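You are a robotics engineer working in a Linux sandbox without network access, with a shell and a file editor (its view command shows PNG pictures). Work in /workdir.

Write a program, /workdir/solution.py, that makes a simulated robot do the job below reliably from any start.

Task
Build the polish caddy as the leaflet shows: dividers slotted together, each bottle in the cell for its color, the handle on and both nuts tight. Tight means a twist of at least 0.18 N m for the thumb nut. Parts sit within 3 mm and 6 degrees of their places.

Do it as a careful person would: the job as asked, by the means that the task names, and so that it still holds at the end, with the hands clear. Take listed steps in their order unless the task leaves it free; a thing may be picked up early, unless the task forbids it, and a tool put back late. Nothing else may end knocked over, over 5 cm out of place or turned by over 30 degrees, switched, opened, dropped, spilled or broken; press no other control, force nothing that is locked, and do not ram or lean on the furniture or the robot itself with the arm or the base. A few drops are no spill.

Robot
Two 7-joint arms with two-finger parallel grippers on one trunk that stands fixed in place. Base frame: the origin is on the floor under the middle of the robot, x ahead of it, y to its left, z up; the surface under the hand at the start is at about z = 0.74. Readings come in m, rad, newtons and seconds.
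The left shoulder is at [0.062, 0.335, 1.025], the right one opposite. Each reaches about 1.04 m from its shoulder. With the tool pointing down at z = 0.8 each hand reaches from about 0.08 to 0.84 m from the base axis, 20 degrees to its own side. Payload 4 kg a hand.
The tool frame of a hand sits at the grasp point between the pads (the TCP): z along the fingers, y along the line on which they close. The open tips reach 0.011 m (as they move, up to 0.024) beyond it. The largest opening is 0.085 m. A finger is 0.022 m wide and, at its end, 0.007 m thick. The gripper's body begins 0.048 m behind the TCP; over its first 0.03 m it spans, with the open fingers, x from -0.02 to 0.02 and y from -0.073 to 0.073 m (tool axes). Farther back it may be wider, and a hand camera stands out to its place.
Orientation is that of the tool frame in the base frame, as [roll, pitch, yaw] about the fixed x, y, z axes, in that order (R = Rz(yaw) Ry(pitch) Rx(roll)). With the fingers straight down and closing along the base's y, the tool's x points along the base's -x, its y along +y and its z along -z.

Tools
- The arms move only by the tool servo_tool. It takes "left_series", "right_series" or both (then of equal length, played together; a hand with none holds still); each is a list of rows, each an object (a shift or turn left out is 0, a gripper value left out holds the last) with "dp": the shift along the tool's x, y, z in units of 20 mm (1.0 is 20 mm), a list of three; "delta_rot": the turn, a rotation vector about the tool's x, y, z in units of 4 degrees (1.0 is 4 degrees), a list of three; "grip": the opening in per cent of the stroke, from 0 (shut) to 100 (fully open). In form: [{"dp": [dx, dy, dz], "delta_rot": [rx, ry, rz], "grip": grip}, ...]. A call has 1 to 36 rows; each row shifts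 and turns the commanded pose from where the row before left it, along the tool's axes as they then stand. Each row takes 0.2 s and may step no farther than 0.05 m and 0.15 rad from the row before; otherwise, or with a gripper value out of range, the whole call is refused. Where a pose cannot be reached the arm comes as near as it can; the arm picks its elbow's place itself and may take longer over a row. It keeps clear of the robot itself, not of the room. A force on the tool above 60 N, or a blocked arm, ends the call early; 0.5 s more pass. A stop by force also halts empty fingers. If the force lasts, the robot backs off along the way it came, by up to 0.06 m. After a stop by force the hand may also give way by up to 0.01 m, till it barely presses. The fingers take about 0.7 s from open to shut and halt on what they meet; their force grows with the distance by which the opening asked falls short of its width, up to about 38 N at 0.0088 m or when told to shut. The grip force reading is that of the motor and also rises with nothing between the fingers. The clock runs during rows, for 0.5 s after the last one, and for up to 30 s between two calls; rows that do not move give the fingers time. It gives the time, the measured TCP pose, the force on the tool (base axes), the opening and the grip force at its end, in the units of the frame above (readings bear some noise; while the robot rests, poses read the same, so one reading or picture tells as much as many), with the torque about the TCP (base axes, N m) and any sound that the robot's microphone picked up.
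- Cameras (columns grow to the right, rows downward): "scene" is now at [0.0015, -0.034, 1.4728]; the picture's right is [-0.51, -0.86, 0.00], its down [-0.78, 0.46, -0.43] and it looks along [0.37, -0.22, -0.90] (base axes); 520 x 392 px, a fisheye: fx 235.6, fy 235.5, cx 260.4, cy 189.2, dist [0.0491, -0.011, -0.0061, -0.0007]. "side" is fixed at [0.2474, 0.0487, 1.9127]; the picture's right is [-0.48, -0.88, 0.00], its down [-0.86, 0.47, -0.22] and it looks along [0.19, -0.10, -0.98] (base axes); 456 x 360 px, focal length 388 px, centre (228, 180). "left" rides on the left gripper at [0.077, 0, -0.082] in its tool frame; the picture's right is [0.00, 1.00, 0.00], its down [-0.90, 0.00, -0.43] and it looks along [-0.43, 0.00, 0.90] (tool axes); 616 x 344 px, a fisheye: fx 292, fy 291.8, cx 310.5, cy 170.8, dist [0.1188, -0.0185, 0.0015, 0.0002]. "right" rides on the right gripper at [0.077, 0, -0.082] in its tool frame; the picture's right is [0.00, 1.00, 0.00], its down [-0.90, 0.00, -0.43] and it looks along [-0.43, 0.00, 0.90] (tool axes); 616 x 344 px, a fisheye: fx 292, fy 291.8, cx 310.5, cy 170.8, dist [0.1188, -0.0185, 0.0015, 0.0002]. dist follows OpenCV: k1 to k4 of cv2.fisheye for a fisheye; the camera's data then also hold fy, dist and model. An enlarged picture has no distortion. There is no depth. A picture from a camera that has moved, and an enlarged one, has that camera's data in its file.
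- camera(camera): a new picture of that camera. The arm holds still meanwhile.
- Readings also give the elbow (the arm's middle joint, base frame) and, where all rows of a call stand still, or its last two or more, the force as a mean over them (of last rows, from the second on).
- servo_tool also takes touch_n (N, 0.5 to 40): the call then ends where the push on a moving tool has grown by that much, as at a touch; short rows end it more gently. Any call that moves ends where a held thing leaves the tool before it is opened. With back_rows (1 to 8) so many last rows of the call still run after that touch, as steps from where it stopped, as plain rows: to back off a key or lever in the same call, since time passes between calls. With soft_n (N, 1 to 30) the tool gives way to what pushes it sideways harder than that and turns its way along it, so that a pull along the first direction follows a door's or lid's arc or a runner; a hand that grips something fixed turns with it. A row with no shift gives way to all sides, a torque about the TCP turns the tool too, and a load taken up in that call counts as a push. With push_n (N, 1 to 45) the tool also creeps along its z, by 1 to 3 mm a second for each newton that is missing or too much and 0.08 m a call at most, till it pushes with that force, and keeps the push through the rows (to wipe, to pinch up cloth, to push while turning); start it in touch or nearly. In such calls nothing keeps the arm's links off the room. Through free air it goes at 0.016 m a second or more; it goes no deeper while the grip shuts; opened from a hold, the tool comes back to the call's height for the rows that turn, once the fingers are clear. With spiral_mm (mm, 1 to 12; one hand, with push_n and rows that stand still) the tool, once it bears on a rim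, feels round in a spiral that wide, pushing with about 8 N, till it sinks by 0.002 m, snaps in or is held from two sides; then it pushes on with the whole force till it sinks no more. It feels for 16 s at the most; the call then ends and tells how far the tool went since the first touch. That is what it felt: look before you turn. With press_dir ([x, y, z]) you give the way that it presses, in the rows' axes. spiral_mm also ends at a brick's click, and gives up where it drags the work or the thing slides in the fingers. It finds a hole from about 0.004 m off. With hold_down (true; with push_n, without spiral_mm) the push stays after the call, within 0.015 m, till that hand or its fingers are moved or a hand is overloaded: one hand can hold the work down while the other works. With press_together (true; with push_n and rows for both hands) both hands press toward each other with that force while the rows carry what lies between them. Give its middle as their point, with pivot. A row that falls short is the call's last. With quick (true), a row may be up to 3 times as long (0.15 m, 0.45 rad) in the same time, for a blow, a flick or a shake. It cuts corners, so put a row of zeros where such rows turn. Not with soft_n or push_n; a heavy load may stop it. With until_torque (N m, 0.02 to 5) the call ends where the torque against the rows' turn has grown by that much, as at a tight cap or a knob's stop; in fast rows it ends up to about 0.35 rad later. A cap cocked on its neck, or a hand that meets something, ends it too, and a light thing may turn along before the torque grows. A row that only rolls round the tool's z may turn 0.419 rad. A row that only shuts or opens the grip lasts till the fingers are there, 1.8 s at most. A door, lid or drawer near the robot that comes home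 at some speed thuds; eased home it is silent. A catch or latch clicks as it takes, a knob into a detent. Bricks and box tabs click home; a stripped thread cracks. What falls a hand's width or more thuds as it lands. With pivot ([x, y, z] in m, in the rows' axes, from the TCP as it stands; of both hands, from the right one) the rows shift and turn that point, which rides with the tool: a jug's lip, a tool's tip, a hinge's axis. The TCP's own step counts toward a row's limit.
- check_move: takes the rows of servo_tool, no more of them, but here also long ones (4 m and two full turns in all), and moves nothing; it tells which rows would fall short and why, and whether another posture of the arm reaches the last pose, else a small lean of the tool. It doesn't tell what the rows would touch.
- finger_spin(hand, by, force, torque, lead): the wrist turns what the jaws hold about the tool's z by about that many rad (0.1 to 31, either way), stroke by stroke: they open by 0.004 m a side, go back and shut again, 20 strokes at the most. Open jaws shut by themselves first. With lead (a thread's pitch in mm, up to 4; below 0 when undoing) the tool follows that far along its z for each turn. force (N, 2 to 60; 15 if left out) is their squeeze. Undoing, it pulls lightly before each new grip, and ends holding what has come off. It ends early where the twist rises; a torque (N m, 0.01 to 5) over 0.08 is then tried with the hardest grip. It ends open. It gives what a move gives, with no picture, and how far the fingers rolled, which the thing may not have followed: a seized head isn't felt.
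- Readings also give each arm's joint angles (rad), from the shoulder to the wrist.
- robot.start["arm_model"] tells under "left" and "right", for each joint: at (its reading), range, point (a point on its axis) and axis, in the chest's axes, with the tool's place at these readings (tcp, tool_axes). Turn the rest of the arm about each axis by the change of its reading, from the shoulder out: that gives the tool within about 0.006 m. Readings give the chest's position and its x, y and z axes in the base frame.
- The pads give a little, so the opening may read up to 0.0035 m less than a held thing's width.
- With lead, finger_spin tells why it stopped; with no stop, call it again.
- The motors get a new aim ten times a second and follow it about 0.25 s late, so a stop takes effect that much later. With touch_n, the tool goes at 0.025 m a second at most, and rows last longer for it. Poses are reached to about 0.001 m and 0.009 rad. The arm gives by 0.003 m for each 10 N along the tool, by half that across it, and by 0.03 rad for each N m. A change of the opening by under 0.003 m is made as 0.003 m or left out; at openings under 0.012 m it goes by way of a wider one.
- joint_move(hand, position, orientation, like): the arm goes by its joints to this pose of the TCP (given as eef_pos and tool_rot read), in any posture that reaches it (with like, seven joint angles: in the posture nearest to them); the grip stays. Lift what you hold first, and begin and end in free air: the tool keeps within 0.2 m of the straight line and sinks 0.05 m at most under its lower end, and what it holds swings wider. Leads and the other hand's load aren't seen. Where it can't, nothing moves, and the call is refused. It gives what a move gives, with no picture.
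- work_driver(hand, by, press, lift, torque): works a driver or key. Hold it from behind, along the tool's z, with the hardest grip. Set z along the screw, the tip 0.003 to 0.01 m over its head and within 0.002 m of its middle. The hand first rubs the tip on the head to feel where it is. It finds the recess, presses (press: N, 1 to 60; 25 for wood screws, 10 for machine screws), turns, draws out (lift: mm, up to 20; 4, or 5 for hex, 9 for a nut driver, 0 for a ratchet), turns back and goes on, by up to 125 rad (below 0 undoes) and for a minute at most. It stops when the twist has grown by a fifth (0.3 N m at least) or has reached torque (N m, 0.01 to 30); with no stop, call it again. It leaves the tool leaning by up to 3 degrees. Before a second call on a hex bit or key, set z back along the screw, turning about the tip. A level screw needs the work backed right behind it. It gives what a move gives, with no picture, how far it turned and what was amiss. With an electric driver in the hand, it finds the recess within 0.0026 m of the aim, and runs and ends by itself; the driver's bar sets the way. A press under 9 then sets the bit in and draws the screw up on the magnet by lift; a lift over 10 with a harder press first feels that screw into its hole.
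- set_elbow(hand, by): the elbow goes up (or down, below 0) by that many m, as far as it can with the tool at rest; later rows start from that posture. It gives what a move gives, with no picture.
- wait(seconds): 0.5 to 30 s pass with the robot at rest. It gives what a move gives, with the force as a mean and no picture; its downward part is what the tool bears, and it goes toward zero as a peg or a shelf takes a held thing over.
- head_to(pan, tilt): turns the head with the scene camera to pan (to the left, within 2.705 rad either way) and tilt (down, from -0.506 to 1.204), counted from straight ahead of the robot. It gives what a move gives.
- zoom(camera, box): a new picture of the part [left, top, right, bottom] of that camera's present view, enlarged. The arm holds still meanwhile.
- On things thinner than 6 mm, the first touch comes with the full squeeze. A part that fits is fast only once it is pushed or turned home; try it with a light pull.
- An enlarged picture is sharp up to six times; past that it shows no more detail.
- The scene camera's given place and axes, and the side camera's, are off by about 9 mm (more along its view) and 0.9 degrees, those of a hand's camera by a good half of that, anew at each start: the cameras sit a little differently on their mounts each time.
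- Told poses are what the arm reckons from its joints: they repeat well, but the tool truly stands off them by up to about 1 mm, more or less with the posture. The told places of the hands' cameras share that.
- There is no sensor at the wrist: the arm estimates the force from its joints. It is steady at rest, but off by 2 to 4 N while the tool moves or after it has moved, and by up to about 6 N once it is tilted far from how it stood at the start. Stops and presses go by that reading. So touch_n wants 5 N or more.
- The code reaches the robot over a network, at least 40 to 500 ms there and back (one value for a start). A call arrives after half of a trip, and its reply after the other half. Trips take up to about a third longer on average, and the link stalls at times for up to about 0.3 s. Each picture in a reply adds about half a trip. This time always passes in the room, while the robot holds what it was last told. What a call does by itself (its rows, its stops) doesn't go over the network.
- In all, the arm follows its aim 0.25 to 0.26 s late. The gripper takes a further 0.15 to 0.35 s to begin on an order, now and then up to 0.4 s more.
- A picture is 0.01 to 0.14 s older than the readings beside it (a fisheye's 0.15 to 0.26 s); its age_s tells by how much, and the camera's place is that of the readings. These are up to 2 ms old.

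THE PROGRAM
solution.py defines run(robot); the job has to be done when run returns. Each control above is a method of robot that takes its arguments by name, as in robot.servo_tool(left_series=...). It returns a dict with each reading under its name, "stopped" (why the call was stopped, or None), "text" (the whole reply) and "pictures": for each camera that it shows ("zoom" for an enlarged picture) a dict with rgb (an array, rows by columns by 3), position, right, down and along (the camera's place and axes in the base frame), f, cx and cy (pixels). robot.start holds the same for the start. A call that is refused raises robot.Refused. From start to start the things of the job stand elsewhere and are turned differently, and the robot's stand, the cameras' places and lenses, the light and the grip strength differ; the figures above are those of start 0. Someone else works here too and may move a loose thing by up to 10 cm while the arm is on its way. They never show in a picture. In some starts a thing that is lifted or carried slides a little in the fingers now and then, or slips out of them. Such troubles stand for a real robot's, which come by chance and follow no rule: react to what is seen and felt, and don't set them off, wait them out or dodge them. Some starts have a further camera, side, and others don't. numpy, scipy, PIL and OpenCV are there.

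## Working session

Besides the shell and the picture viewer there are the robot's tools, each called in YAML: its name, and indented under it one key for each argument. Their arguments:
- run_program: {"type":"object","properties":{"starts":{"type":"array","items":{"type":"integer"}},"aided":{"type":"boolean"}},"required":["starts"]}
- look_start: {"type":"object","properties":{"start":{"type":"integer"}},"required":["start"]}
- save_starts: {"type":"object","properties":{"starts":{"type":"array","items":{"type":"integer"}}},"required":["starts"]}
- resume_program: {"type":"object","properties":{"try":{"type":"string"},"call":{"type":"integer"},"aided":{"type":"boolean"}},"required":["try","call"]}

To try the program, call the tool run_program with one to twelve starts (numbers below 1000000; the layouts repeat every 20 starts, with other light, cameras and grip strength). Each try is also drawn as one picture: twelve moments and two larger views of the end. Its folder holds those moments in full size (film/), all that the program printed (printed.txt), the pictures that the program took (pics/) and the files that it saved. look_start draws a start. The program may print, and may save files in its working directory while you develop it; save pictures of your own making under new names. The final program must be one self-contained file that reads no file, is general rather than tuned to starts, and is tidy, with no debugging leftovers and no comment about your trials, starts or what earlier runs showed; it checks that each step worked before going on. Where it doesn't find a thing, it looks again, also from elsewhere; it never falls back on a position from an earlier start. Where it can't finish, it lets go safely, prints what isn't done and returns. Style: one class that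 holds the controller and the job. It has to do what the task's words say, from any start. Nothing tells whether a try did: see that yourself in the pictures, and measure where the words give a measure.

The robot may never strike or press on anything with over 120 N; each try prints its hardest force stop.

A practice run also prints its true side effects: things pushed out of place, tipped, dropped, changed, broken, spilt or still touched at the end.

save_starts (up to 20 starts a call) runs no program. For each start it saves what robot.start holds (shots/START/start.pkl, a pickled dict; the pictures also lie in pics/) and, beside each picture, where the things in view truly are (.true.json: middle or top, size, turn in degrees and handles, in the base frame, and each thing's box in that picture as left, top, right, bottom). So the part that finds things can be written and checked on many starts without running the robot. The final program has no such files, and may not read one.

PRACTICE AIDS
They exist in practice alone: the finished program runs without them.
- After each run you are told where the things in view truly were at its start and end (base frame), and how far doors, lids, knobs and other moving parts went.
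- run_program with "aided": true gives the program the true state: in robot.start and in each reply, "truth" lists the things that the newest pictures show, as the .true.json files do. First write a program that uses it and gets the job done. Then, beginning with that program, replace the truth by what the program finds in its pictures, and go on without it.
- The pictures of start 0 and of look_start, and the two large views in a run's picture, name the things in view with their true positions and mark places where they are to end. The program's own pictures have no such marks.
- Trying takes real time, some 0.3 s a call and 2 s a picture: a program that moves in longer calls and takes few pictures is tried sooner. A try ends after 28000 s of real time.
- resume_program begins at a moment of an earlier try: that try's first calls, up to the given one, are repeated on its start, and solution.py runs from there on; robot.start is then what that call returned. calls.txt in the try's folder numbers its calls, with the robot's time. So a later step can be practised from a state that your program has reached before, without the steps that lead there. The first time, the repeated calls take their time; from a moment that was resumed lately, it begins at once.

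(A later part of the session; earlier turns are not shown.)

```bash
cd /workdir && cat src/d_fit.py && cat src/b_parts.py
```

```text
    # ---- Fitting models to pictures ----

    @staticmethod
    def pixels(view, points):
        """Picture positions and depths of base-frame points."""
        local = (np.asarray(points) - view.pose[:3, 3]) @ view.pose[:3, :3]
        return view.centre + view.f * local[..., :2] / np.maximum(local[..., 2:], 1e-3), local[..., 2]

    @staticmethod
    def sample(image, uv):
        uv = np.asarray(uv, np.float32)
        return cv2.remap(image, uv[..., 0], uv[..., 1], cv2.INTER_LINEAR, borderMode=cv2.BORDER_REPLICATE)

    @staticmethod
    def tint(rgb):
        """Two hue measures and a damped brightness; their steps depend little on light and shadow."""
        return np.log(np.float32(rgb) + 12) @ TINT

    def solids(self, view, things):
        """The pieces of these things that reach into the picture."""
        found, size = [], view.rgb.shape[1::-1]
        for thing in things:
            for part in thing.pieces:
                uv, depth = self.pixels(view, place(thing.pose, part.points))
                low, high = uv.min(0), uv.max(0)
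                if depth.max() > 0.01 and (high > 0).all() and (low < size).all():
                    found.append(Record(thing=thing, part=part, uv=uv, depth=depth, low=low, high=high))
        return found

    @staticmethod
    def nearest(view, uv, solids):
        """For each picture point the index of the solid seen there (-1 for the table) and its depth."""
        rays = np.float32(np.c_[(uv - view.centre) / view.f, np.ones(len(uv))])
        depth = (TABLE - 2 * MM - view.pose[2, 3]) / np.minimum(rays @ view.pose[2, :3], -1e-3)
        index = np.full(len(uv), -1)
        for k, solid in enumerate(solids):
            close = np.flatnonzero(((uv >= solid.low) & (uv <= solid.high)).all(1))
            if len(close):
                planes = np.float32(solid.part.planes @ np.linalg.inv(solid.thing.pose) @ view.pose)
                slope = rays[close] @ planes[:, :3].T
                cut = -planes[:, 3] / np.where(np.abs(slope) < 1e-9, 1e-9, slope)
                enter = np.where(slope < 0, cut, 0).max(1)
                hit = (enter > 0.01) & (enter < np.minimum(np.where(slope < 0, np.inf, cut).min(1), depth[close]))
                depth[close[hit]], index[close[hit]] = enter[hit], k
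        return index, depth

    def outline(self, view, things, scenery, keen):
        """Visible points on the outlines of the things, with normals and the step in tint to expect."""
        solids = self.solids(view, things + scenery + view.arms)
        size, rows = np.array(view.rgb.shape[1::-1]), []
        for k, solid in enumerate(solids):
            owner = [i for i, thing in enumerate(things) if thing is solid.thing]
            if not owner or solid.depth.min() < 0.01:
                continue
            ring = cv2.convexHull(solid.uv.astype(np.float32), returnPoints=False)[:, 0]
            a, b = ring, np.roll(ring, -1)
            sides = solid.uv[b] - solid.uv[a]
            lengths = np.linalg.norm(sides, axis=1) + 1e-9
            marks = np.r_[0, np.cumsum(lengths)]
            at = np.arange(1, marks[-1], min(4.0, marks[-1] / 24))
            side = np.searchsorted(marks, at, "right") - 1
            share = ((at - marks[side]) / lengths[side])[:, None]
            uv = solid.uv[a[side]] + share * sides[side]
            near, far = (1 - share) / solid.depth[a[side], None], share / solid.depth[b[side], None]
            points = (near * solid.part.points[a[side]] + far * solid.part.points[b[side]]) / (near + far)
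            normals = sides[side] @ [[0, -1], [1, 0]] / lengths[side, None]
            row = np.c_[points, uv, normals, np.tile([owner[0], k], (len(at), 1)), 1 / (near + far)]
            rows.append(row[((uv > 4) & (uv < size - 5)).all(1)])
        rows = np.vstack(rows + [np.zeros((0, 10))])
        uv, normals, own = rows[:, 3:5], rows[:, 5:7], rows[:, 8].astype(int)
        index, depth = self.nearest(view, np.vstack([uv + d * normals for d in (-1, 1.5, 4)]), solids)
        inner, outer, beyond = index.reshape(3, -1)
        trust = np.where(depth.reshape(3, -1)[1] - rows[:, 9] < 3 * MM, 0.2, 1.0)  # edges in contact lie in shadow
        stuffs = np.array([solid.part.stuff for solid in solids] + ["table"])
        tints = self.tint([COLOURS[stuff] for stuff in stuffs])
        step = tints[outer] - tints[own]
        faint = np.linalg.norm(step, axis=1) < 0.06  # like against like: just a step in shading, either way
        apart = np.array([all(solid.thing is not thing for thing in things) for solid in solids] + [True])[outer]
        step[faint] = (0, 0, 0.06)
        keep = (inner == own) & (stuffs[outer] == stuffs[beyond]) & (stuffs[outer] != "robot") & (~faint | apart & keen)
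        return Record(points=rows[keep, :3], uv=uv[keep], normals=normals[keep], step=step[keep], faint=faint[keep],
                      owner=rows[keep, 7].astype(int), trust=trust[keep], view=view)

    def profiles(self, edge, things, reach):
        """At each offset along the outline's normals, how well the picture shows the expected step, and how steeply."""
        view = edge.view
        depth = np.median(self.pixels(view, self.spots(edge, things))[1])
        stride = max(0.5, reach * view.f / depth / 20)
        count = int(max(reach * view.f / depth, 2.5) / stride)
        width = max(view.blur, 0.8 * stride) / stride
        margin = int(3 * width) + 1
        offsets = np.arange(-count - margin, count + margin + 1) * stride
        image = cv2.GaussianBlur(view.rgb.astype(np.float32), (0, 0), max(0.6, 0.5 * stride))
        colours = self.sample(image, edge.uv[:, None] + edge.normals[:, None] * offsets[:, None])
        wanted = edge.step / (edge.step ** 2).sum(1, keepdims=True)
        level = np.einsum("nsc,nc->ns", self.tint(colours), wanted)
        response = gaussian_filter1d(level, width, axis=1, order=1) * width * np.sqrt(2 * np.pi)
        response[edge.faint] = np.abs(response[edge.faint])
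        steepness = np.linalg.norm(gaussian_filter1d(colours, width, axis=1, order=1), axis=2)
        return offsets[margin:-margin], response[:, margin:-margin], steepness[:, margin:-margin]

    @staticmethod
    def spots(edge, things):
        frames = np.array([thing.pose for thing in things])[edge.owner]
        return np.einsum("nij,nj->ni", frames[:, :3, :3], edge.points) + frames[:, :3, 3]

    def slopes(self, edge, things):
        """Outline points in the base frame, their pixels, and how a shift moves those along the normals."""
        view, spots = edge.view, self.spots(edge, things)
        uv, depth = self.pixels(view, spots)
        lean = -(edge.normals * (uv - view.centre)).sum(1)
        return spots, uv, np.c_[edge.normals * view.f, lean] / depth[:, None] @ view.pose[:3, :3].T

    @staticmethod
    def leverage(frame, spots, slopes):
        """Pixel motion for each of the six small motions of a frame."""
        return np.hstack([slopes @ frame[:3, :3], np.cross(spots - frame[:3, 3], slopes) @ frame[:3, :3]])

    def match(self, edge, things, reach):
        """Sets, for each outline point, the picture edge that it belongs to and that edge's strength."""
        offsets, response, steepness = self.profiles(edge, things, reach)
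        peak = (response[:, 1:-1] >= response[:, :-2]) & (response[:, 1:-1] > response[:, 2:])
        merit = peak * np.minimum(response[:, 1:-1], 0.8) * (1 - 0.5 * (offsets[1:-1] / offsets[-1]) ** 2)
        # Tints draw an edge toward its dark side, so its exact place is taken from the plain colours.
        close = np.abs(offsets[1:-1] - offsets[merit.argmax(1) + 1, None]) <= 1.5 * edge.view.blur
        best, rows = (steepness[:, 1:-1] * close).argmax(1) + 1, np.arange(len(merit))
        before, top, after = (steepness[rows, best + k] for k in (-1, 0, 1))
        shift = np.clip(0.5 * (before - after) / np.minimum(before - 2 * top + after, -1e-9), -0.5, 0.5)
        edge.target = edge.uv + edge.normals * (offsets[best] + shift * (offsets[1] - offsets[0]))[:, None]
        edge.strength = np.clip(merit.max(1) / 0.3 - 0.3, 0, 1)

    def fit(self, views, things, scenery, reaches, mounts=(), keen=False):
        """Moves things and views (and camera mounts) within their play until the outlines lie on the pictures' edges.

        Leaves in each thing the number of its outline points in view and the share of them that are matched.
        """
        items = things + views + list(mounts)
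        starts = [item.pose.copy() for item in items]
        stiffness = np.concatenate([1 / np.maximum(item.play, 1e-7) ** 2 for item in items])
        own = np.zeros((len(items), 6))
        for reach in reaches:
            edges = [edge for edge in (self.outline(view, things, scenery, keen) for view in views) if len(edge.uv)]
            for edge in edges:
                self.match(edge, things, reach)
            for loosen in (1.0, 0.6, 0.35, 0.35):
                matrix, pull = np.diag(stiffness), -stiffness * own.ravel()
                for edge in edges:
                    spots, uv, slopes = self.slopes(edge, things)
                    scale = np.linalg.norm(slopes, axis=1)
                    edge.miss = ((edge.target - uv) * edge.normals).sum(1)
                    edge.noise = np.hypot(0.5 * edge.view.blur, 0.1 * MM * scale)
                    spread = np.hypot(edge.noise, 0.4 * loosen * reach * scale)
                    weight = edge.view.weight * edge.trust * edge.strength / (3 * spread) ** 2
                    weight /= (1 + (edge.miss / spread) ** 2) ** 2
                    jacobian = np.zeros((len(uv), len(items), 6))
                    for k, item in enumerate(items):
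                        if k < len(things):
                            jacobian[:, k] = self.leverage(item.pose, spots, slopes) * (edge.owner == k)[:, None]
                        elif item is edge.view or item is edge.view.mount:
                            jacobian[:, k] = -self.leverage(edge.view.pose, spots, slopes)
                    jacobian = jacobian.reshape(len(uv), -1)
                    matrix += jacobian.T @ (jacobian * weight[:, None])
                    pull += jacobian.T @ (edge.miss * weight)
                own += np.linalg.solve(matrix, pull).reshape(-1, 6)
                for item, start, motion in zip(items, starts, own):
                    shared = sum(own[k] for k, other in enumerate(items) if other is getattr(item, "mount", None))
                    item.pose = start @ pose(*np.split(motion + shared, 2))
        for k, thing in enumerate(things):
            trust = [edge.trust * (edge.owner == k) for edge in edges]
            good = [edge.strength * (np.abs(edge.miss) < 3 * edge.noise) for edge in edges]
            thing.seen = sum(t.sum() for t in trust)
            thing.match = sum(t @ g for t, g in zip(trust, good)) / max(thing.seen, 1)
        return edges


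def base_pieces():
    """Marble plate with its walnut frame and two studs; x runs along it, the front is at -y."""
    pieces = [block("marble", (-168, 168), (-47.5, 47.5), (0, 14), 0.5)]
    for side in (-1, 1):
        pieces.append(block("walnut", (-107.5, 107.5), (43.5 * side, 47.5 * side), (14, 38), 0.4))
        pieces.append(block("walnut", (103.5 * side, 107.5 * side), (-43.5, 43.5), (14, 38), 0.4))
        for ends in ((-103.5, -62), (-58, -22), (-18, 18), (22, 58), (62, 103.5)):
            pieces.append(block("walnut", ends, (38.7 * side, 43.5 * side), (14, 38), 0.4))
        for ends in ((-38.5, -2), (2, 38.5)):
            pieces.append(block("walnut", (98.6 * side, 103.5 * side), ends, (14, 38), 0.4))
        pieces += [block("groove", (x - 2, x + 2), (43.3 * side, 43.5 * side), (14, 37)) for x in (-60, -20, 20, 60)]
        pieces.append(block("groove", (103.3 * side, 103.5 * side), (-2, 2), (14, 37)))
        pieces.append(lathe("brass", [(2.9, 14), (2.9, 30), (1.9, 31)], (150 * side, 0, 0)))
    return pieces


def leaflet_pieces():
    """A sheet that leans back toward +y."""
    corners = [(x, y + back, z) for x in (-210, 210) for y, z in ((0, 2), (151, 264)) for back in (0, 2)]
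    return [piece("paper", np.array(corners) * MM)]


def rack_pieces():
    rails = [block("wood", (-105, 105), (row + 2 * side, row + 8 * side), (8, 20), 0.4)
             for row in (-50, 0, 50) for side in (-1, 1)]
    return [block("wood", (-110, 110), (-70, 70), (0, 8), 0.4)] + rails


def strip_pieces():
    pegs = [rod("wood", 3, (x, 0, 8), (x, 0, 20)) for x in (-150, 150)]
    return [block("wood", (-170, 170), (-25, 25), (0, 8), 0.4)] + pegs


def long_divider_pieces():
    pieces = [block("wood", (-103, 103), (-1.5, 1.5), (0, 19))]
    for left, right in ((-103, -62), (-58, -22), (-18, 18), (22, 58), (62, 103)):
        corners = [(left, 19), (right, 19), (left, 35.5), (right, 35.5),
                   (left + 1.8 * (left > -100), 38), (right - 1.8 * (right < 100), 38)]
        pieces.append(piece("wood", [np.array([x, y, z]) * MM for x, z in corners for y in (-1.5, 1.5)]))
    return pieces


def short_divider_pieces():
    legs = [block("wood", (2 * side, 43 * side), (-1.5, 1.5), (0, 19)) for side in (-1, 1)]
    return legs + [block("wood", (-43, 43), (-1.5, 1.5), (19, 38))]


def bottle_pieces(colour):
    return [lathe(colour, [(13.5, 0), (15.8, 1.2), (16.5, 3.5), (16.5, 34), (14.5, 38), (8.6, 42)]),
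            lathe("brass", [(8.6, 42), (8.6, 47)]), lathe(colour, [(8.6, 47), (8, 76), (7, 77)])]


def handle_pieces():
    pieces = [lathe("walnut", [(7, -50), (8.9, -48), (8.9, 48), (7, 50)], (0, 0, 125), (1, 0, 0))]
    bend = [(96 + 20 * np.cos(a), 105 + 20 * np.sin(a)) for a in np.linspace(0, np.pi / 2, 4)]
    line = np.array([(x, 0, z) for x, z in [(116, 4)] + bend + [(50, 125)]])
    for side in (-1, 1):
        pieces.append(block("brass", (110.3 * side, 163.5 * side), (-10.9, 10.9), (0, 4), 0.3))
        pieces += [rod("brass", 2.8, a * (side, 1, 1), b * (side, 1, 1)) for a, b in zip(line, line[1:])]
    return pieces


def nut_pieces():
    return [lathe("brass", [(7.8, 0), (7.8, 5)]), lathe("brass", [(12.3, 5), (13.3, 6), (13.3, 15), (12.3, 16)])]


def fingertips(width):
    """How far the fingers reach past the TCP at this opening, in mm."""
    return np.sqrt(57 ** 2 - (width / 2 / MM - 5.5) ** 2) - 32.5


@lru_cache(maxsize=200)
def gripper_pieces(width):
    """The hand in its tool frame, at this opening."""
    gap, tip = width / 2 / MM, fingertips(width)
    pieces = [block("robot", (-20, 20), (-73, 73), (-90, -48)), block("robot", (-36, 36), (-38, 38), (-140, -80)),
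              block("robot", (-58, 97), (-17, 17), (-124, -85)), block("robot", (-46, 46), (-46, 46), (-300, -140))]
    finger = ((11.5, 7.5, (tip - 6, tip)), (11.5, 14, (tip - 38, tip - 6)), (20, 38, (-48, tip - 36)))
    return pieces + [block("robot", (-half, half), (gap * side, (gap + thick) * side), span)
                     for side in (-1, 1) for half, thick, span in finger]


@lru_cache(maxsize=None)
def hand_cloud(width):
    return np.vstack([cloud([part], max(3 * MM, np.ptp(part.points, axis=0).max() / 18))
                      for part in gripper_pieces(width)])


def clashes(points, width, margin):
    """Tells whether any of these points in the tool frame comes this close to the hand."""
    points = np.c_[points, np.ones(len(points))]
    return any(((points @ solid.planes.T).max(1) < margin).any() for solid in gripper_pieces(width))


def grasp(width, point, pad, pitch=0, roll=0):
    """A hold on a part where it is this wide: the pads, this far past the TCP, meet a point of it (mm, degrees)."""
    lean = pose(turn=(roll * DEG, 0, 0)) @ pose(turn=(0, pitch * DEG, 0))
    hold = stance(np.multiply(point, MM), 0) @ lean @ pose((0, 0, -pad * MM))
    return Record(width=width * MM, pose=hold, toll=0, press=0)


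def pinch(width, point, roll=0, toll=0):
    """A line across a part, along its y or rolled from there, whose ends the pads can hold (mm, degrees)."""
    axis = (0, np.cos(roll * DEG), np.sin(roll * DEG))
    return Record(width=width * MM, point=np.multiply(point, MM), axis=axis, toll=toll)


def divider_traits(half, seats, slots, heights):
    """Grasps from above at the seats, pinches across the faces and edge to edge, points in slots and on the rim."""
    box = np.array([(-half, 0, 0), (half, 0, 0), (half, 0, 38), (-half, 0, 38)]) * MM
    rim = np.vstack([np.linspace(start, end, 13)[1:] for start, end in zip(box, np.roll(box, 1, 0))][::-1])
    faces = [pinch(3, (x, 0, z)) for x in np.linspace(8 - half, half - 8, half // 12 + 1) for z in (7, 31)]
    edges = [pinch(38, (x, 0, 19), 90) for x in np.linspace(2 - half, half - 2, half // 6 + 1)]
    return dict(grasps=[grasp(3, (x, 0, 29), 14, pitch) for x in seats for pitch in range(-40, 41, 10)],
                pinches=faces + edges, slots=list(product(slots, heights)), rim=rim)


def make_thing(name, pieces, postures=(), on=None, offset=None, **more):
    """Something that stands on the table in one of these postures, or sits on another thing, at an offset."""
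    return Record(name=name, pieces=pieces, postures=postures, on=on, offset=offset, pose=None, former=None, **more)


def make_parts(rack, strip):
    """The parts in the leaflet's order.

    goal: the part's pose on the base. depth: how far it slides in. landing: how far above it comes to rest.
    grasps: the ways to hold it for that. stops: how it can be put down. spares: ways to turn it from stop to stop.
    pinches: where else it can be held. slack: how much wider the fingers come for it.
    give: how far it may shift and turn in them. clearance: how closely it has to be lined up.
    proof: the least merit of a fit that tells where it has fallen.
    """
    def part(name, kind, pieces, goal, turn=0.0, **traits):
        plain = dict(landing=0.0, sweep=[pose()], stops=[], spares=[], slots=[], rim=[], proof=0.85,
                     shoves=0, threaded=False, done=False)
        goal = pose(np.multiply(goal, MM), (0, 0, turn))
        return make_thing(name, pieces, kind=kind, goal=goal, **{**plain, **traits})

    def lying(middle, radius):
        return [turn @ pose((-middle, 0, radius), (0, 90 * DEG, 0)) for turn in spins(8)]

    divider = dict(on=rack, symmetries=spins(2), depth=24 * MM, slack=21 * MM, give=play((5, 0.7, 3), (1, 8, 0.5)),
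                   clearance=0.5 * MM)
    bottle = dict(postures=[pose()], stops=[pose()] + lying(35 * MM, 16.5 * MM), symmetries=spins(24), depth=38 * MM,
                  slack=33 * MM, give=play((5, 0.7, 5), (3, 5, 0.5)), clearance=2 * MM,
                  grasps=[grasp(16.6, (0, 0, 64), 13, pitch) for pitch in (-45, -30, -15, 0, 10, 20, 30, 40, 50)],
                  spares=[grasp(width, (0, 0, z), 14, side * pitch) for side in (-1, 1) for width, z, pitch in
                          ((16.6, 64, 68), (16.6, 64, 90), (16.6, 64, 112), (33, 20, 45), (33, 20, 90), (33, 14, 135))],
                  pinches=[pinch(16.6, (0, 0, z)) for z in (56, 66, 75)] + [pinch(33, (0, 0, z)) for z in (5, 18, 31)]
                  + [pinch(77, (0, 0, 38.5), 90)])
    handle = dict(on=strip, offset=pose((0, 0, 0.008)), symmetries=spins(2), depth=17 * MM, slack=32 * MM,
                  give=play((5, 0.7, 5), (3, 3, 0.5)), clearance=0.8 * MM, proof=0.65,
                  grasps=[grasp(17.6, (0, 0, 125), 3, pitch, roll) for pitch in (-20, 0, 20) for roll in (-20, 0, 20)],
                  pinches=[pinch(17.6, (side * x, 0, 125), roll, toll) for side in (-1, 1)
                           for x, toll in ((36, 0), (44, 15)) for roll in range(0, 180, 15)])
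    nut = dict(postures=[pose()], stops=[pose(), pose((0, 0, 16 * MM), (0, np.pi, 0))] + lying(10 * MM, 13.3 * MM),
               symmetries=spins(36), sweep=spins(3, 75 * DEG, -25 * DEG), depth=13 * MM, landing=6.5 * MM,
               slack=29 * MM, give=play((4, 0.7, 0.5), 0.5), clearance=1.2 * MM,
               grasps=[grasp(26.2, (0, 0, 11.5), 18, -15)],
               spares=[grasp(26.2, (side * x, 0, z), pad, side * pitch) for side in (-1, 1) for x, z, pad, pitch in
                       ((-4.5, 17.5, 12, 45), (0, 10.5, 15, 90), (-4.5, -1.5, 12, 135), (0, 9, 18, 180))]
               + [grasp(16, (0, 0, 8), 17, 0, 90)], pinches=[pinch(26.2, (0, 0, 10.5)), pinch(16, (0, 0, 8), 90)])
    return [
        part("long divider", "divider", long_divider_pieces(), (0, 0, 14), offset=pose((0, 0.05, 0.008)),
             **divider, **divider_traits(103, [40], (-60, -20, 20, 60), (24, 28, 32))),
        *(part(f"short divider {k + 1}", "divider", short_divider_pieces(), (40 * k - 60, 0, 14), np.pi / 2,
               offset=pose((0.058 * (-1) ** k, -0.05 * (k // 2), 0.008)),
               **divider, **divider_traits(43, [-19, 19], [0], range(4, 17, 2))) for k in range(4)),
        *(part(f"{colour} bottle", "bottle", bottle_pieces(colour), (40 * k - 80, y, 14), **bottle)
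          for row, y in ((BACK_ROW, 20), (FRONT_ROW, -20)) for k, colour in enumerate(row)),
        part("handle", "handle", handle_pieces(), (0, 0, 14), **handle),
        *(part(f"nut {k + 1}", "nut", nut_pieces(), (x, 0, 18), **nut) for k, x in enumerate((150, -150)))]
```

```bash
cd /workdir && cat src/f_survey.py && cat dev.py && cat x9.py
```

```text
    # ---- Getting to know the table ----

    def visit(self, hand, point, side, tilt, distance):
        """Takes a hand to a vantage, kept above everything."""
        tool = self.vantage(hand, point, side, tilt, distance)
        room = self.headroom(self.skyline(), place(tool, hand_cloud(STROKE))).min()
        self.travel(hand, self.within_reach(hand, lifted(tool, max(0.01 - room, 0))))

    def portrait(self, name, thing, margin=0.02):
        return self.look(name, place(thing.pose, corners(self.assembly(thing).pieces)), margin)

    def overview(self):
        """Pictures of the whole table, with both hands out of the way."""
        for hand in HANDS:
            self.rest(hand)
        return ([self.look("scene", (0.54, y, TABLE), 0.36) for y in (0.28, -0.1, -0.48)]
                + [self.look(hand, (0.56, y, TABLE), 0.45) for hand, y in zip(HANDS, (0.05, -0.15))])

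    def search(self, views, thing):
        """Finds a thing in these pictures, or else in further ones from over the table."""
        if self.locate(views, thing):
            return
        self.things = {other.name: other for other in self.others(thing)}
        for hand, x, y in (("right", 0.42, -0.5), ("right", 0.68, -0.3), ("right", 0.42, -0.15),
                           ("left", 0.42, 0.2), ("left", 0.68, 0.05)):
            point = np.array([x, y, TABLE])
            self.visit(hand, point, bearing(point - self.shoulders[hand]) + 100 * DEG * np.sign(y), 20 * DEG, 0.42)
            view = self.look(hand, point, 0.3)
            self.rest(hand)
            if self.locate([view], thing):
                return
        raise RuntimeError(f"the {thing.name} is not to be found")

    def calibrate(self):
        """Finds how the cameras sit on their mounts, from pictures of the base; gives those pictures."""
        views, mounts = [], {name: Record(pose=pose(), play=play(6, 0.6)) for name in HANDS}
        middle = place(self.base.pose, (0, 0, 0.02))
        for hand in HANDS:
            for side, tilt, distance in ((-80, 25, 0.27), (0, 40, 0.34), (80, 25, 0.36)):
                self.visit(hand, middle, bearing(middle - self.shoulders[hand]) + side * DEG, tilt * DEG, distance)
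                views.append(self.portrait(hand, self.base, 0.03))
            self.rest(hand)
            views.append(self.portrait(hand, self.base, 0.03))
        scene = self.portrait("scene", self.base, 0.04)
        in_scene, base = self.assembly(self.base), self.assembly(self.base)
        scene.play = play(9, 0.9)
        self.fit([scene], [in_scene], [], np.geomspace(14 * MM, MM, 7))
        if in_scene.match < 0.5:
            return None
        self.locate(views[1::4] + views[2::4], self.base)
        base.pose = max(self.base.pose @ spins(2), key=lambda frame: frame[:3, 0] @ in_scene.pose[:3, 0])
        for view in views:
            view.mount, view.play = mounts[view.name], play(0.5, 0.09)
        self.fit(views, [base], [], np.array([16, 10, 6, 3, 1.5, 0.8]) * MM, mounts.values())
        if min(self.settle([view], self.base, base.pose, 1.5 * MM).match for view in views) < 0.4:
            return None
        self.note(self.base, base.pose)
        scene.pose = base.pose @ np.linalg.inv(in_scene.pose) @ scene.pose
        self.mounts["scene"] = np.linalg.inv(camera_pose(self.lenses["scene"])) @ scene.pose
        for hand in HANDS:
            self.mounts[hand] = self.mounts[hand] @ mounts[hand].pose
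        return views + [scene]

    def lettering(self, view, frame):
        """How much fine print a picture shows on the front of a base that stands so; None without a clear sight."""
        patch = np.broadcast_arrays(np.arange(-24, 24, 0.5), -47.5, np.arange(3.5, 11, 0.5)[:, None])
        face = place(frame, np.stack(patch, 2) * MM)
        uv, depth = self.pixels(view, face)
        sight = view.pose[:3, 3] - face.mean((0, 1))
        detail = -frame[:3, 1] @ sight / (sight @ sight) * view.f * MM  # pixels per mm
        if detail < 0.5 or (uv < 0).any() or (uv > view.rgb.shape[1::-1]).any():
            return None
        limit = self.nearest(view, uv.reshape(-1, 2), self.solids(view, self.others(self.base) + view.arms))[1]
        if (limit < depth.ravel()).mean() > 0.02:
            return None
        level = np.log(self.sample(view.rgb, uv).mean(2) + 12)
        return (level - gaussian_filter1d(level, 5, axis=1))[:, 16:-16].std(0).mean()

    def face_front(self, views):
        """Turns the base's frame so that its FRONT print is at -y."""
        frames = [self.base.pose @ turn for turn in spins(2)]
        for hand, side in ((None, 0), ("left", 130), ("right", -130), ("left", 45), ("right", -45)):
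            if hand:
                self.visit(hand, self.base.pose[:3, 3], side * DEG, 45 * DEG, 0.3)
                views = [self.portrait(hand, self.base)]
                self.rest(hand)
            marks = [[mark for view in views if (mark := self.lettering(view, frame)) is not None] for frame in frames]
            votes = [np.median(seen) - 0.06 if seen else 0 for seen in marks]
            if abs(votes[0] - votes[1]) > 0.025:
                self.note(self.base, frames[np.argmax(votes)])
                self.base.postures = spins(30, np.pi, bearing(self.base.pose[:3, 0]) - np.pi / 2)
                return
        raise RuntimeError("the front of the base cannot be made out")

    def survey(self):
        for hand in HANDS:
            self.rest(hand)
        self.call("head_to", pan=-0.15, tilt=1.0)
        self.call("wait", seconds=0.5)
        self.lenses["scene"] = self.call("camera", camera="scene")["pictures"]["scene"]
        for _ in range(3):
            views = self.overview()[:3]
            for thing in (self.leaflet, self.base):
                self.search(views, thing)
            if portraits := self.calibrate():
                break
        else:
            raise RuntimeError("the cameras do not agree on where the base is")
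        views = self.overview()
        loose = sorted((part for part in self.parts if not part.on), key=lambda part: part.name == "white bottle")
        for thing in [self.leaflet, self.strip, self.rack] + loose:
            self.search(views, thing)
        self.face_front(portraits)
        racks = [self.portrait(name, self.rack) for name in ("scene", "left")]
        same, turned = (self.settle(racks, self.rack, self.rack.pose @ turn, 4 * MM) for turn in spins(2))
        self.note(self.rack, (turned if turned.match > same.match + 0.08 else same).pose)
        self.rack.postures = spins(30, np.pi, bearing(self.rack.pose[:3, 0]) - np.pi / 2)
        first, second = self.parts[-2:]
        if (first.pose - second.pose)[:3, 3] @ self.base.pose[:3, 0] < 0:
            first.pose, second.pose = second.pose, first.pose
        footprints = [place(thing.pose, corners(thing.pieces))[:, :2] for thing in self.things.values()]
        self.bounds = ConvexHull(np.vstack(footprints)).equations  # the table reaches at least this far

    def refresh(self, part):
        """Looks whether anything has been moved, and gives the pictures; the base and this part have to be found."""
        views = self.overview()
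        carried = [grip.part for grip in self.held.values()]
        standing = [thing for thing in self.others(self.leaflet, *carried) if not thing.on]
        missing = [thing for thing in standing if not self.confirm(views, thing, 5 * MM, 0.45)]
        for thing in missing + [part] * (part.name not in self.things):
            if thing is (part.on or part) or thing is self.base:
                self.search(views, thing)
            else:
                self.locate(views, thing)
        return views

import pickle, time, traceback
LOG=open('log.txt','a'); np.set_printoptions(precision=2,suppress=True,linewidth=220)
def log(*a): print(*a,file=LOG,flush=True)
def mm(v): v=np.array(v,float); return np.r_[v[:3]/MM,v[3:]/DEG].round(2)
def tilt(f): return np.degrees(np.arccos(np.clip(f[2,2],-1,1)))
def where(f): return f'({f[0,3]*1e3:.1f},{f[1,3]*1e3:.1f},{(f[2,3]-TABLE)*1e3:.1f},{bearing(f[:3,0])/DEG:.1f})'
class Dev(CaddyBuilder):
    known=[]; surveyed=False; n=0; calls=0; last=None; pics=0
    def call(self,control,**a):
        held=dict(self.held); r=super().call(control,**a); self.calls+=1
        for h,g in held.items():
            if h not in self.held: log(f'  #{self.calls} LOST',g.part.name,where(g.part.pose))
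        h='left' if 'left_series' in a else 'right'
        if r.get('stopped') or r.get('sound') or 'until_torque' in a:
            log(f'     #{self.calls} t{r["time_s"]:.0f} {h} z{(r[h+"_eef_pos"][2]-TABLE)*1e3:.1f} hd{attitude(self.tool(h))[0]/DEG:.0f} w{r[h+"_width"]*1e3:.1f} F{r[h+"_ft_force"]} T{r[h+"_ft_torque"]}',str(r.get('stopped'))[:150],r.get('sound') or '')
        for t in r.get('truth') or []:
            x=np.array(t['centre'])
            if not any(n==t['name'] and np.abs(x-y).max()<0.004 for n,y in self.known) and not any(np.linalg.norm(self.tool(h)[:3,3]-x)<0.11 for h in self.held):
                self.known.append((t['name'],x))
                if self.surveyed: log('   TRUTH',self.calls,t['name'],t['centre'],t['yaw'],t['tilt'])
        if control=='joint_move': log('   joint_move',a['hand'])
        return r
    def shot(self,tag,views,things,raw=False):
        ims=[]
        for v in views:
            im=np.ascontiguousarray(v.rgb[:,:,::-1]).copy()
            for t in things:
                for p in t.pieces:
                    uv,d=self.pixels(v,place(t.pose,p.points))
                    if d.min()>0.01 and np.abs(uv).max()<5e3: cv2.polylines(im,[np.round(cv2.convexHull(uv.astype(np.float32))*16).astype(np.int32)],True,(0,255,0),1,cv2.LINE_AA,4)
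            ims.append(cv2.resize(im,(520,520),interpolation=cv2.INTER_AREA))
        self.n+=1; cv2.imwrite(f'{self.n:03d}_{tag}.jpg',np.hstack(ims)); return self.n
    def fit(self,views,things,scenery,reaches,mounts=(),keen=False):
        before=[Record(**{k:x for k,x in vars(v).items() if k not in('tints','likenesses','ground','spots')}) for v in views],[Record(**vars(t)) for t in things],[Record(pieces=t.pieces,pose=t.pose,name=t.name) for t in scenery],reaches
        r=super().fit(views,things,scenery,reaches,mounts,keen); self.last=views,things,before; return r
    def dump(self,n): pickle.dump(self.last[2],open(f'{n:03d}.pkl','wb'))
    def gauge(self,hand,part,reach):
        p0=part.pose; r=super().gauge(hand,part,reach); views,(base,body),before=self.last
        n=self.shot('gauge_'+part.name.replace(' ','_'),views,[base,body]); self.dump(n)
        g=min((base.pose@part.goal@s for s in part.symmetries),key=lambda f:-f[:3,0]@part.pose[:3,0])
        log(f'  [{n}] #{self.calls} gauge {"ok" if r is not None else "FAIL"} base {base.match:.2f}/{base.seen:.0f} {mm(between(before[1][0].pose,base.pose))[[0,1,2,5]]} body {body.match:.2f}/{body.seen:.0f} {mm(between(before[1][1].pose,body.pose))} rel {mm(between(g,part.pose))}')
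        return r
    def confirm(self,views,thing,reach,least):
        p0=thing.pose; r=super().confirm(views,thing,reach,least); t=self.last[1][0]
        if len(views)<4 or not r:
            n=self.shot('confirm_'+thing.name.replace(' ','_'),self.last[0],[t]); self.dump(n)
            log(f'  [{n}] #{self.calls} confirm {thing.name} {r} {t.match:.2f}/{t.seen:.0f} moved {mm(between(p0,thing.pose))[[0,1,5]]}')
        return r
    def scan(self,views,thing):
        r=super().scan(views,thing); log('  locate',thing.name,r,where(thing.pose)+f' tilt {tilt(thing.pose):.0f}' if r else ''); return r
    def calibrate(self):
        m=dict(self.mounts); r=super().calibrate(); log('calibrate',r is not None,where(self.base.pose),*[mm(between(m[k],self.mounts[k])) for k in m]); return r
    def lettering(self,view,frame):
        r=super().lettering(view,frame)
        if r is not None: log(f'  lettering {view.name} {bearing(frame[:3,0])/DEG:.0f} {r:.3f}')
        return r
    def survey(self):
        super().survey(); self.surveyed=True; self.save(); log('SURVEY',self.state['time_s'],where(self.base.pose),where(self.rack.pose))
    def overview(self):
        self.views=super().overview(); return self.views
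    def refresh(self,wanted):
        r=super().refresh(wanted); self.shot('over',self.views,list(self.things.values())); return r
    def shove(self,part): log(f'  #{self.calls} SHOVE'); self.save(); super().shove(part); log(f'  #{self.calls} shoved')
    def plan(self,part,aside):
        t=time.time(); p=super().plan(part,aside)
        if aside: log('  ASIDE')
        if p.effort==np.inf: log(f'PLAN #{self.calls} t{self.state["time_s"]:.0f} {part.name} at {where(part.pose)} NONE'); self.save(); return p
        k=([w is p.grasp for w in part.grasps+part.spares]+[True]).index(True) if not p.grasp.toll else f"impro{p.grasp.toll:.0f}"
        log(f'PLAN #{self.calls} t{self.state["time_s"]:.0f} {part.name} at {where(part.pose)} {p.hand} g{k}/{len(part.grasps)} w{p.grasp.width*1e3:.0f} lean {tilt(-part.pose@p.turn@p.grasp.pose):.0f} effort {p.effort:.1f}','' if p.put.stop is None else ('handover ' if p.put.partner else 'stop ')+where(p.put.stop)+f' tilt {tilt(p.put.stop):.0f} {time.time()-t:.0f}s')
        if p.put.stop is not None: self.save()
        return p
    def inspect(self,part,guess):
        b=super().inspect(part,guess); n=self.shot('inspect_'+part.name.replace(' ','_'),self.last[0],[Record(pieces=part.pieces,pose=b.pose)])
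        log(f'  [{n}] #{self.calls} inspect {where(guess)} -> {where(b.pose)} tilt {tilt(b.pose):.0f} match {b.match:.2f} merit {b.merit:.2f}'); return b
    def rummage(self,views,part):
        t=time.time(); r=super().rummage(views,part); log('  rummage',part.name,r,where(part.pose),f'tilt {tilt(part.pose):.0f} on',part.on and part.on.name,f'{time.time()-t:.0f}s'); return r
    def sees(self,hand,part,reach):
        p0=part.pose; r=super().sees(hand,part,reach)
        if self.held:
            n=self.shot('sees_'+part.name.replace(' ','_'),self.last[0],self.last[1]); log(f'  [{n}] #{self.calls} sees {r} {self.last[1][0].match:.2f}/{self.last[1][0].seen:.0f}',mm(between(p0,part.pose)))
        return r
    def doubt(self,part): log(f'  #{self.calls} DOUBT'); super().doubt(part)
    def pick(self,part,plan):
        r=super().pick(part,plan); log(f'  #{self.calls} pick',r,self.state[plan.hand+'_width']); return r
    def travel(self,hand,goal):
        r=super().travel(hand,goal); e=mm(between(goal,self.tool(hand)))
        if not r or np.abs(e[:3]).max()>3 or np.abs(e[3:]).max()>1.5: log('  TRAVEL',hand,r,e,np.degrees(self.state[hand+'_joint angles']).round())
        return r
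    def lower(self,hand,goal):
        r=super().lower(hand,goal)
        if hand in self.held and VERBOSE: log('      lower',mm(between(goal,self.tool(hand))))
        return r
    def insert(self,hand,part,goal,aim):
        r=super().insert(hand,part,goal,aim); log(f'  #{self.calls} insert',r,f'height {(part.pose-self.base.pose@goal)[2,3]*1e3:.1f}'); return r
    def sits(self,hand,part):
        r=super().sits(hand,part); log('  sits',r); return r
    trace=None
    def screw(self,part,plan):
        self.trace=[]; self.nut=part; r=super().screw(part,plan); self.trace=None; log('  screw',r); return r
    def follow(self,hand,*a,**k):
        r=super().follow(hand,*a,**k)
        if self.trace is not None: self.trace.append((self.state[hand+'_width'],self.state[hand+'_ft_torque'][2],self.state[hand+'_gripper_force']))
        return r
    def grip(self,hand,width):
        r=super().grip(hand,width)
        if self.trace is not None:
            if width==0: self.trace=[(r,0,0)]
            elif len(self.trace)>2:
                T=np.array(self.trace); log(f'   stroke counted {(self.nut.offset-self.nut.goal)[2,3]*1e3:.2f} grip {T[-1,2]:.0f} w',''.join(str(int(round((w-T[:,0].min())/0.0003))) for w in T[:,0]),f'twist {T[1:,1].max()-self.state[hand+"_ft_torque"][2]:.2f}')
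        return r
    def save(self):
        keep={k:v for k,v in vars(self).items() if k in('base','rack','strip','leaflet','parts','things','mounts','shoulders','senses','calls','held','balked','bounds')}
        keep['lenses']={k:{**v,'rgb':np.zeros((v['rgb'].shape[0],v['rgb'].shape[1],0),np.uint8)} for k,v in self.lenses.items()}
        pickle.dump(keep,open(f'state_{self.calls}.pkl','wb'))
    def rest(self,hand):
        q=np.degrees(self.state[hand+'_joint angles']).round(); n=self.calls; super().rest(hand)
        if self.calls>n and abs(q[2])>25: log('   rest',hand,q,np.degrees(self.state[hand+'_joint angles']).round())
VERBOSE=True
def run(robot):
    c=Dev(robot); t0=time.time()
    try: c.build()
    except Exception: log(traceback.format_exc()); print(traceback.format_exc()[-400:])
    log('END',c.state['time_s'],c.calls,time.time()-t0,[p.name for p in c.parts if not p.done])
_clear=Dev.clear_away
def _logged(self):
    import sys
    if sys.exc_info()[0]: log('EXC',traceback.format_exc()[-900:])
    _clear(self)
Dev.clear_away=_logged
open('/workdir/NOTES.md').close()

class Dropper(Dev):
    todo={}
    def pick(self,part,plan):
        if not super().pick(part,plan): return False
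        if part.name not in self.todo or plan.put.stop is not None: return True
        mode=self.todo.pop(part.name); hand=plan.hand; rng=self.rng; hold=np.linalg.inv(self.held[hand].hold); mid=corners(part.pieces).mean(0)
        a,b=part.pose,self.base.pose@part.goal@plan.put.turn; pts=cloud(part.pieces,.004); sky=self.skyline(part)
        turn=wrap(bearing(b[:3,0])-bearing(a[:3,0]))*(len(part.symmetries)==2)
        at=lambda t:pose((*(a+(b-a)*t)[:2,3],TABLE),pose(turn=(0,0,turn*t))[:3,:3]@a[:3,:3])
        level=max(-self.headroom(sky,place(at(t),pts)).min() for t in np.linspace(0,1,12))+.008
        t=0 if mode=='here' else rng.uniform(.2,.9); f=lifted(a,rng.uniform(0,.06)) if mode=='here' else lifted(at(t),level)
        if mode=='here': self.move(hand,f@hold)
        else: self.travel(hand,f@hold)
        if hand not in self.held: return False
        k=rng.uniform(0,2*np.pi); lean=np.array([np.cos(k),np.sin(k),0])*{'bottle':15,'nut':25,'divider':8,'handle':1.5}[part.kind]*DEG
        self.move(hand,about(place(part.pose,mid),lean)@self.tool(hand))
        log('INJECT',part.name,mode,f'{t:.2f}',where(part.pose))
        way=np.array([0,0,.02]) if mode=='here' else (b-a)[:3,3]*(1,1,0)/np.hypot(*(b-a)[:2,3])*.02+(0,0,.002)
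        dp=(way@self.tool(hand)[:3,:3]/.02).tolist(); w=(self.state[hand+'_width']+0.006)/STROKE*100
        self.call('servo_tool',**{hand+'_series':[{'dp':dp,'grip':float(w)}]*4}); self.move(hand,lifted(self.tool(hand),0.04)); self.grip(hand,0)
        return False
    def screw(self,part,plan): return True
    def sits(self,hand,part): return super().sits(hand,part) or part.threaded
    def build(self):
        self.survey(); self.rng=rng=np.random.default_rng(int(self.base.pose[0,3]*1e6)); P=self.parts
        self.todo={P[15].name:rng.choice(['here','path']),P[16].name:rng.choice(['here','path'])}
        for p in (P[rng.integers(5)],P[10+rng.integers(5)]): self.todo[p.name]=rng.choice(['here','path','path'])
        for part in P[:17]:
            try: self.install(part); log('DONE',part.name)
            except RuntimeError as e:
                log('GAVEUP',part.name,e); self.clear_away()
                if part is P[0] or part is P[15] or self.held: break
def run(robot):
    c=Dropper(robot); t0=time.time()
    try: c.build()
    except Exception: log(traceback.format_exc()); print(traceback.format_exc()[-400:])
    log('END',c.state['time_s'],c.calls,time.time()-t0)
```

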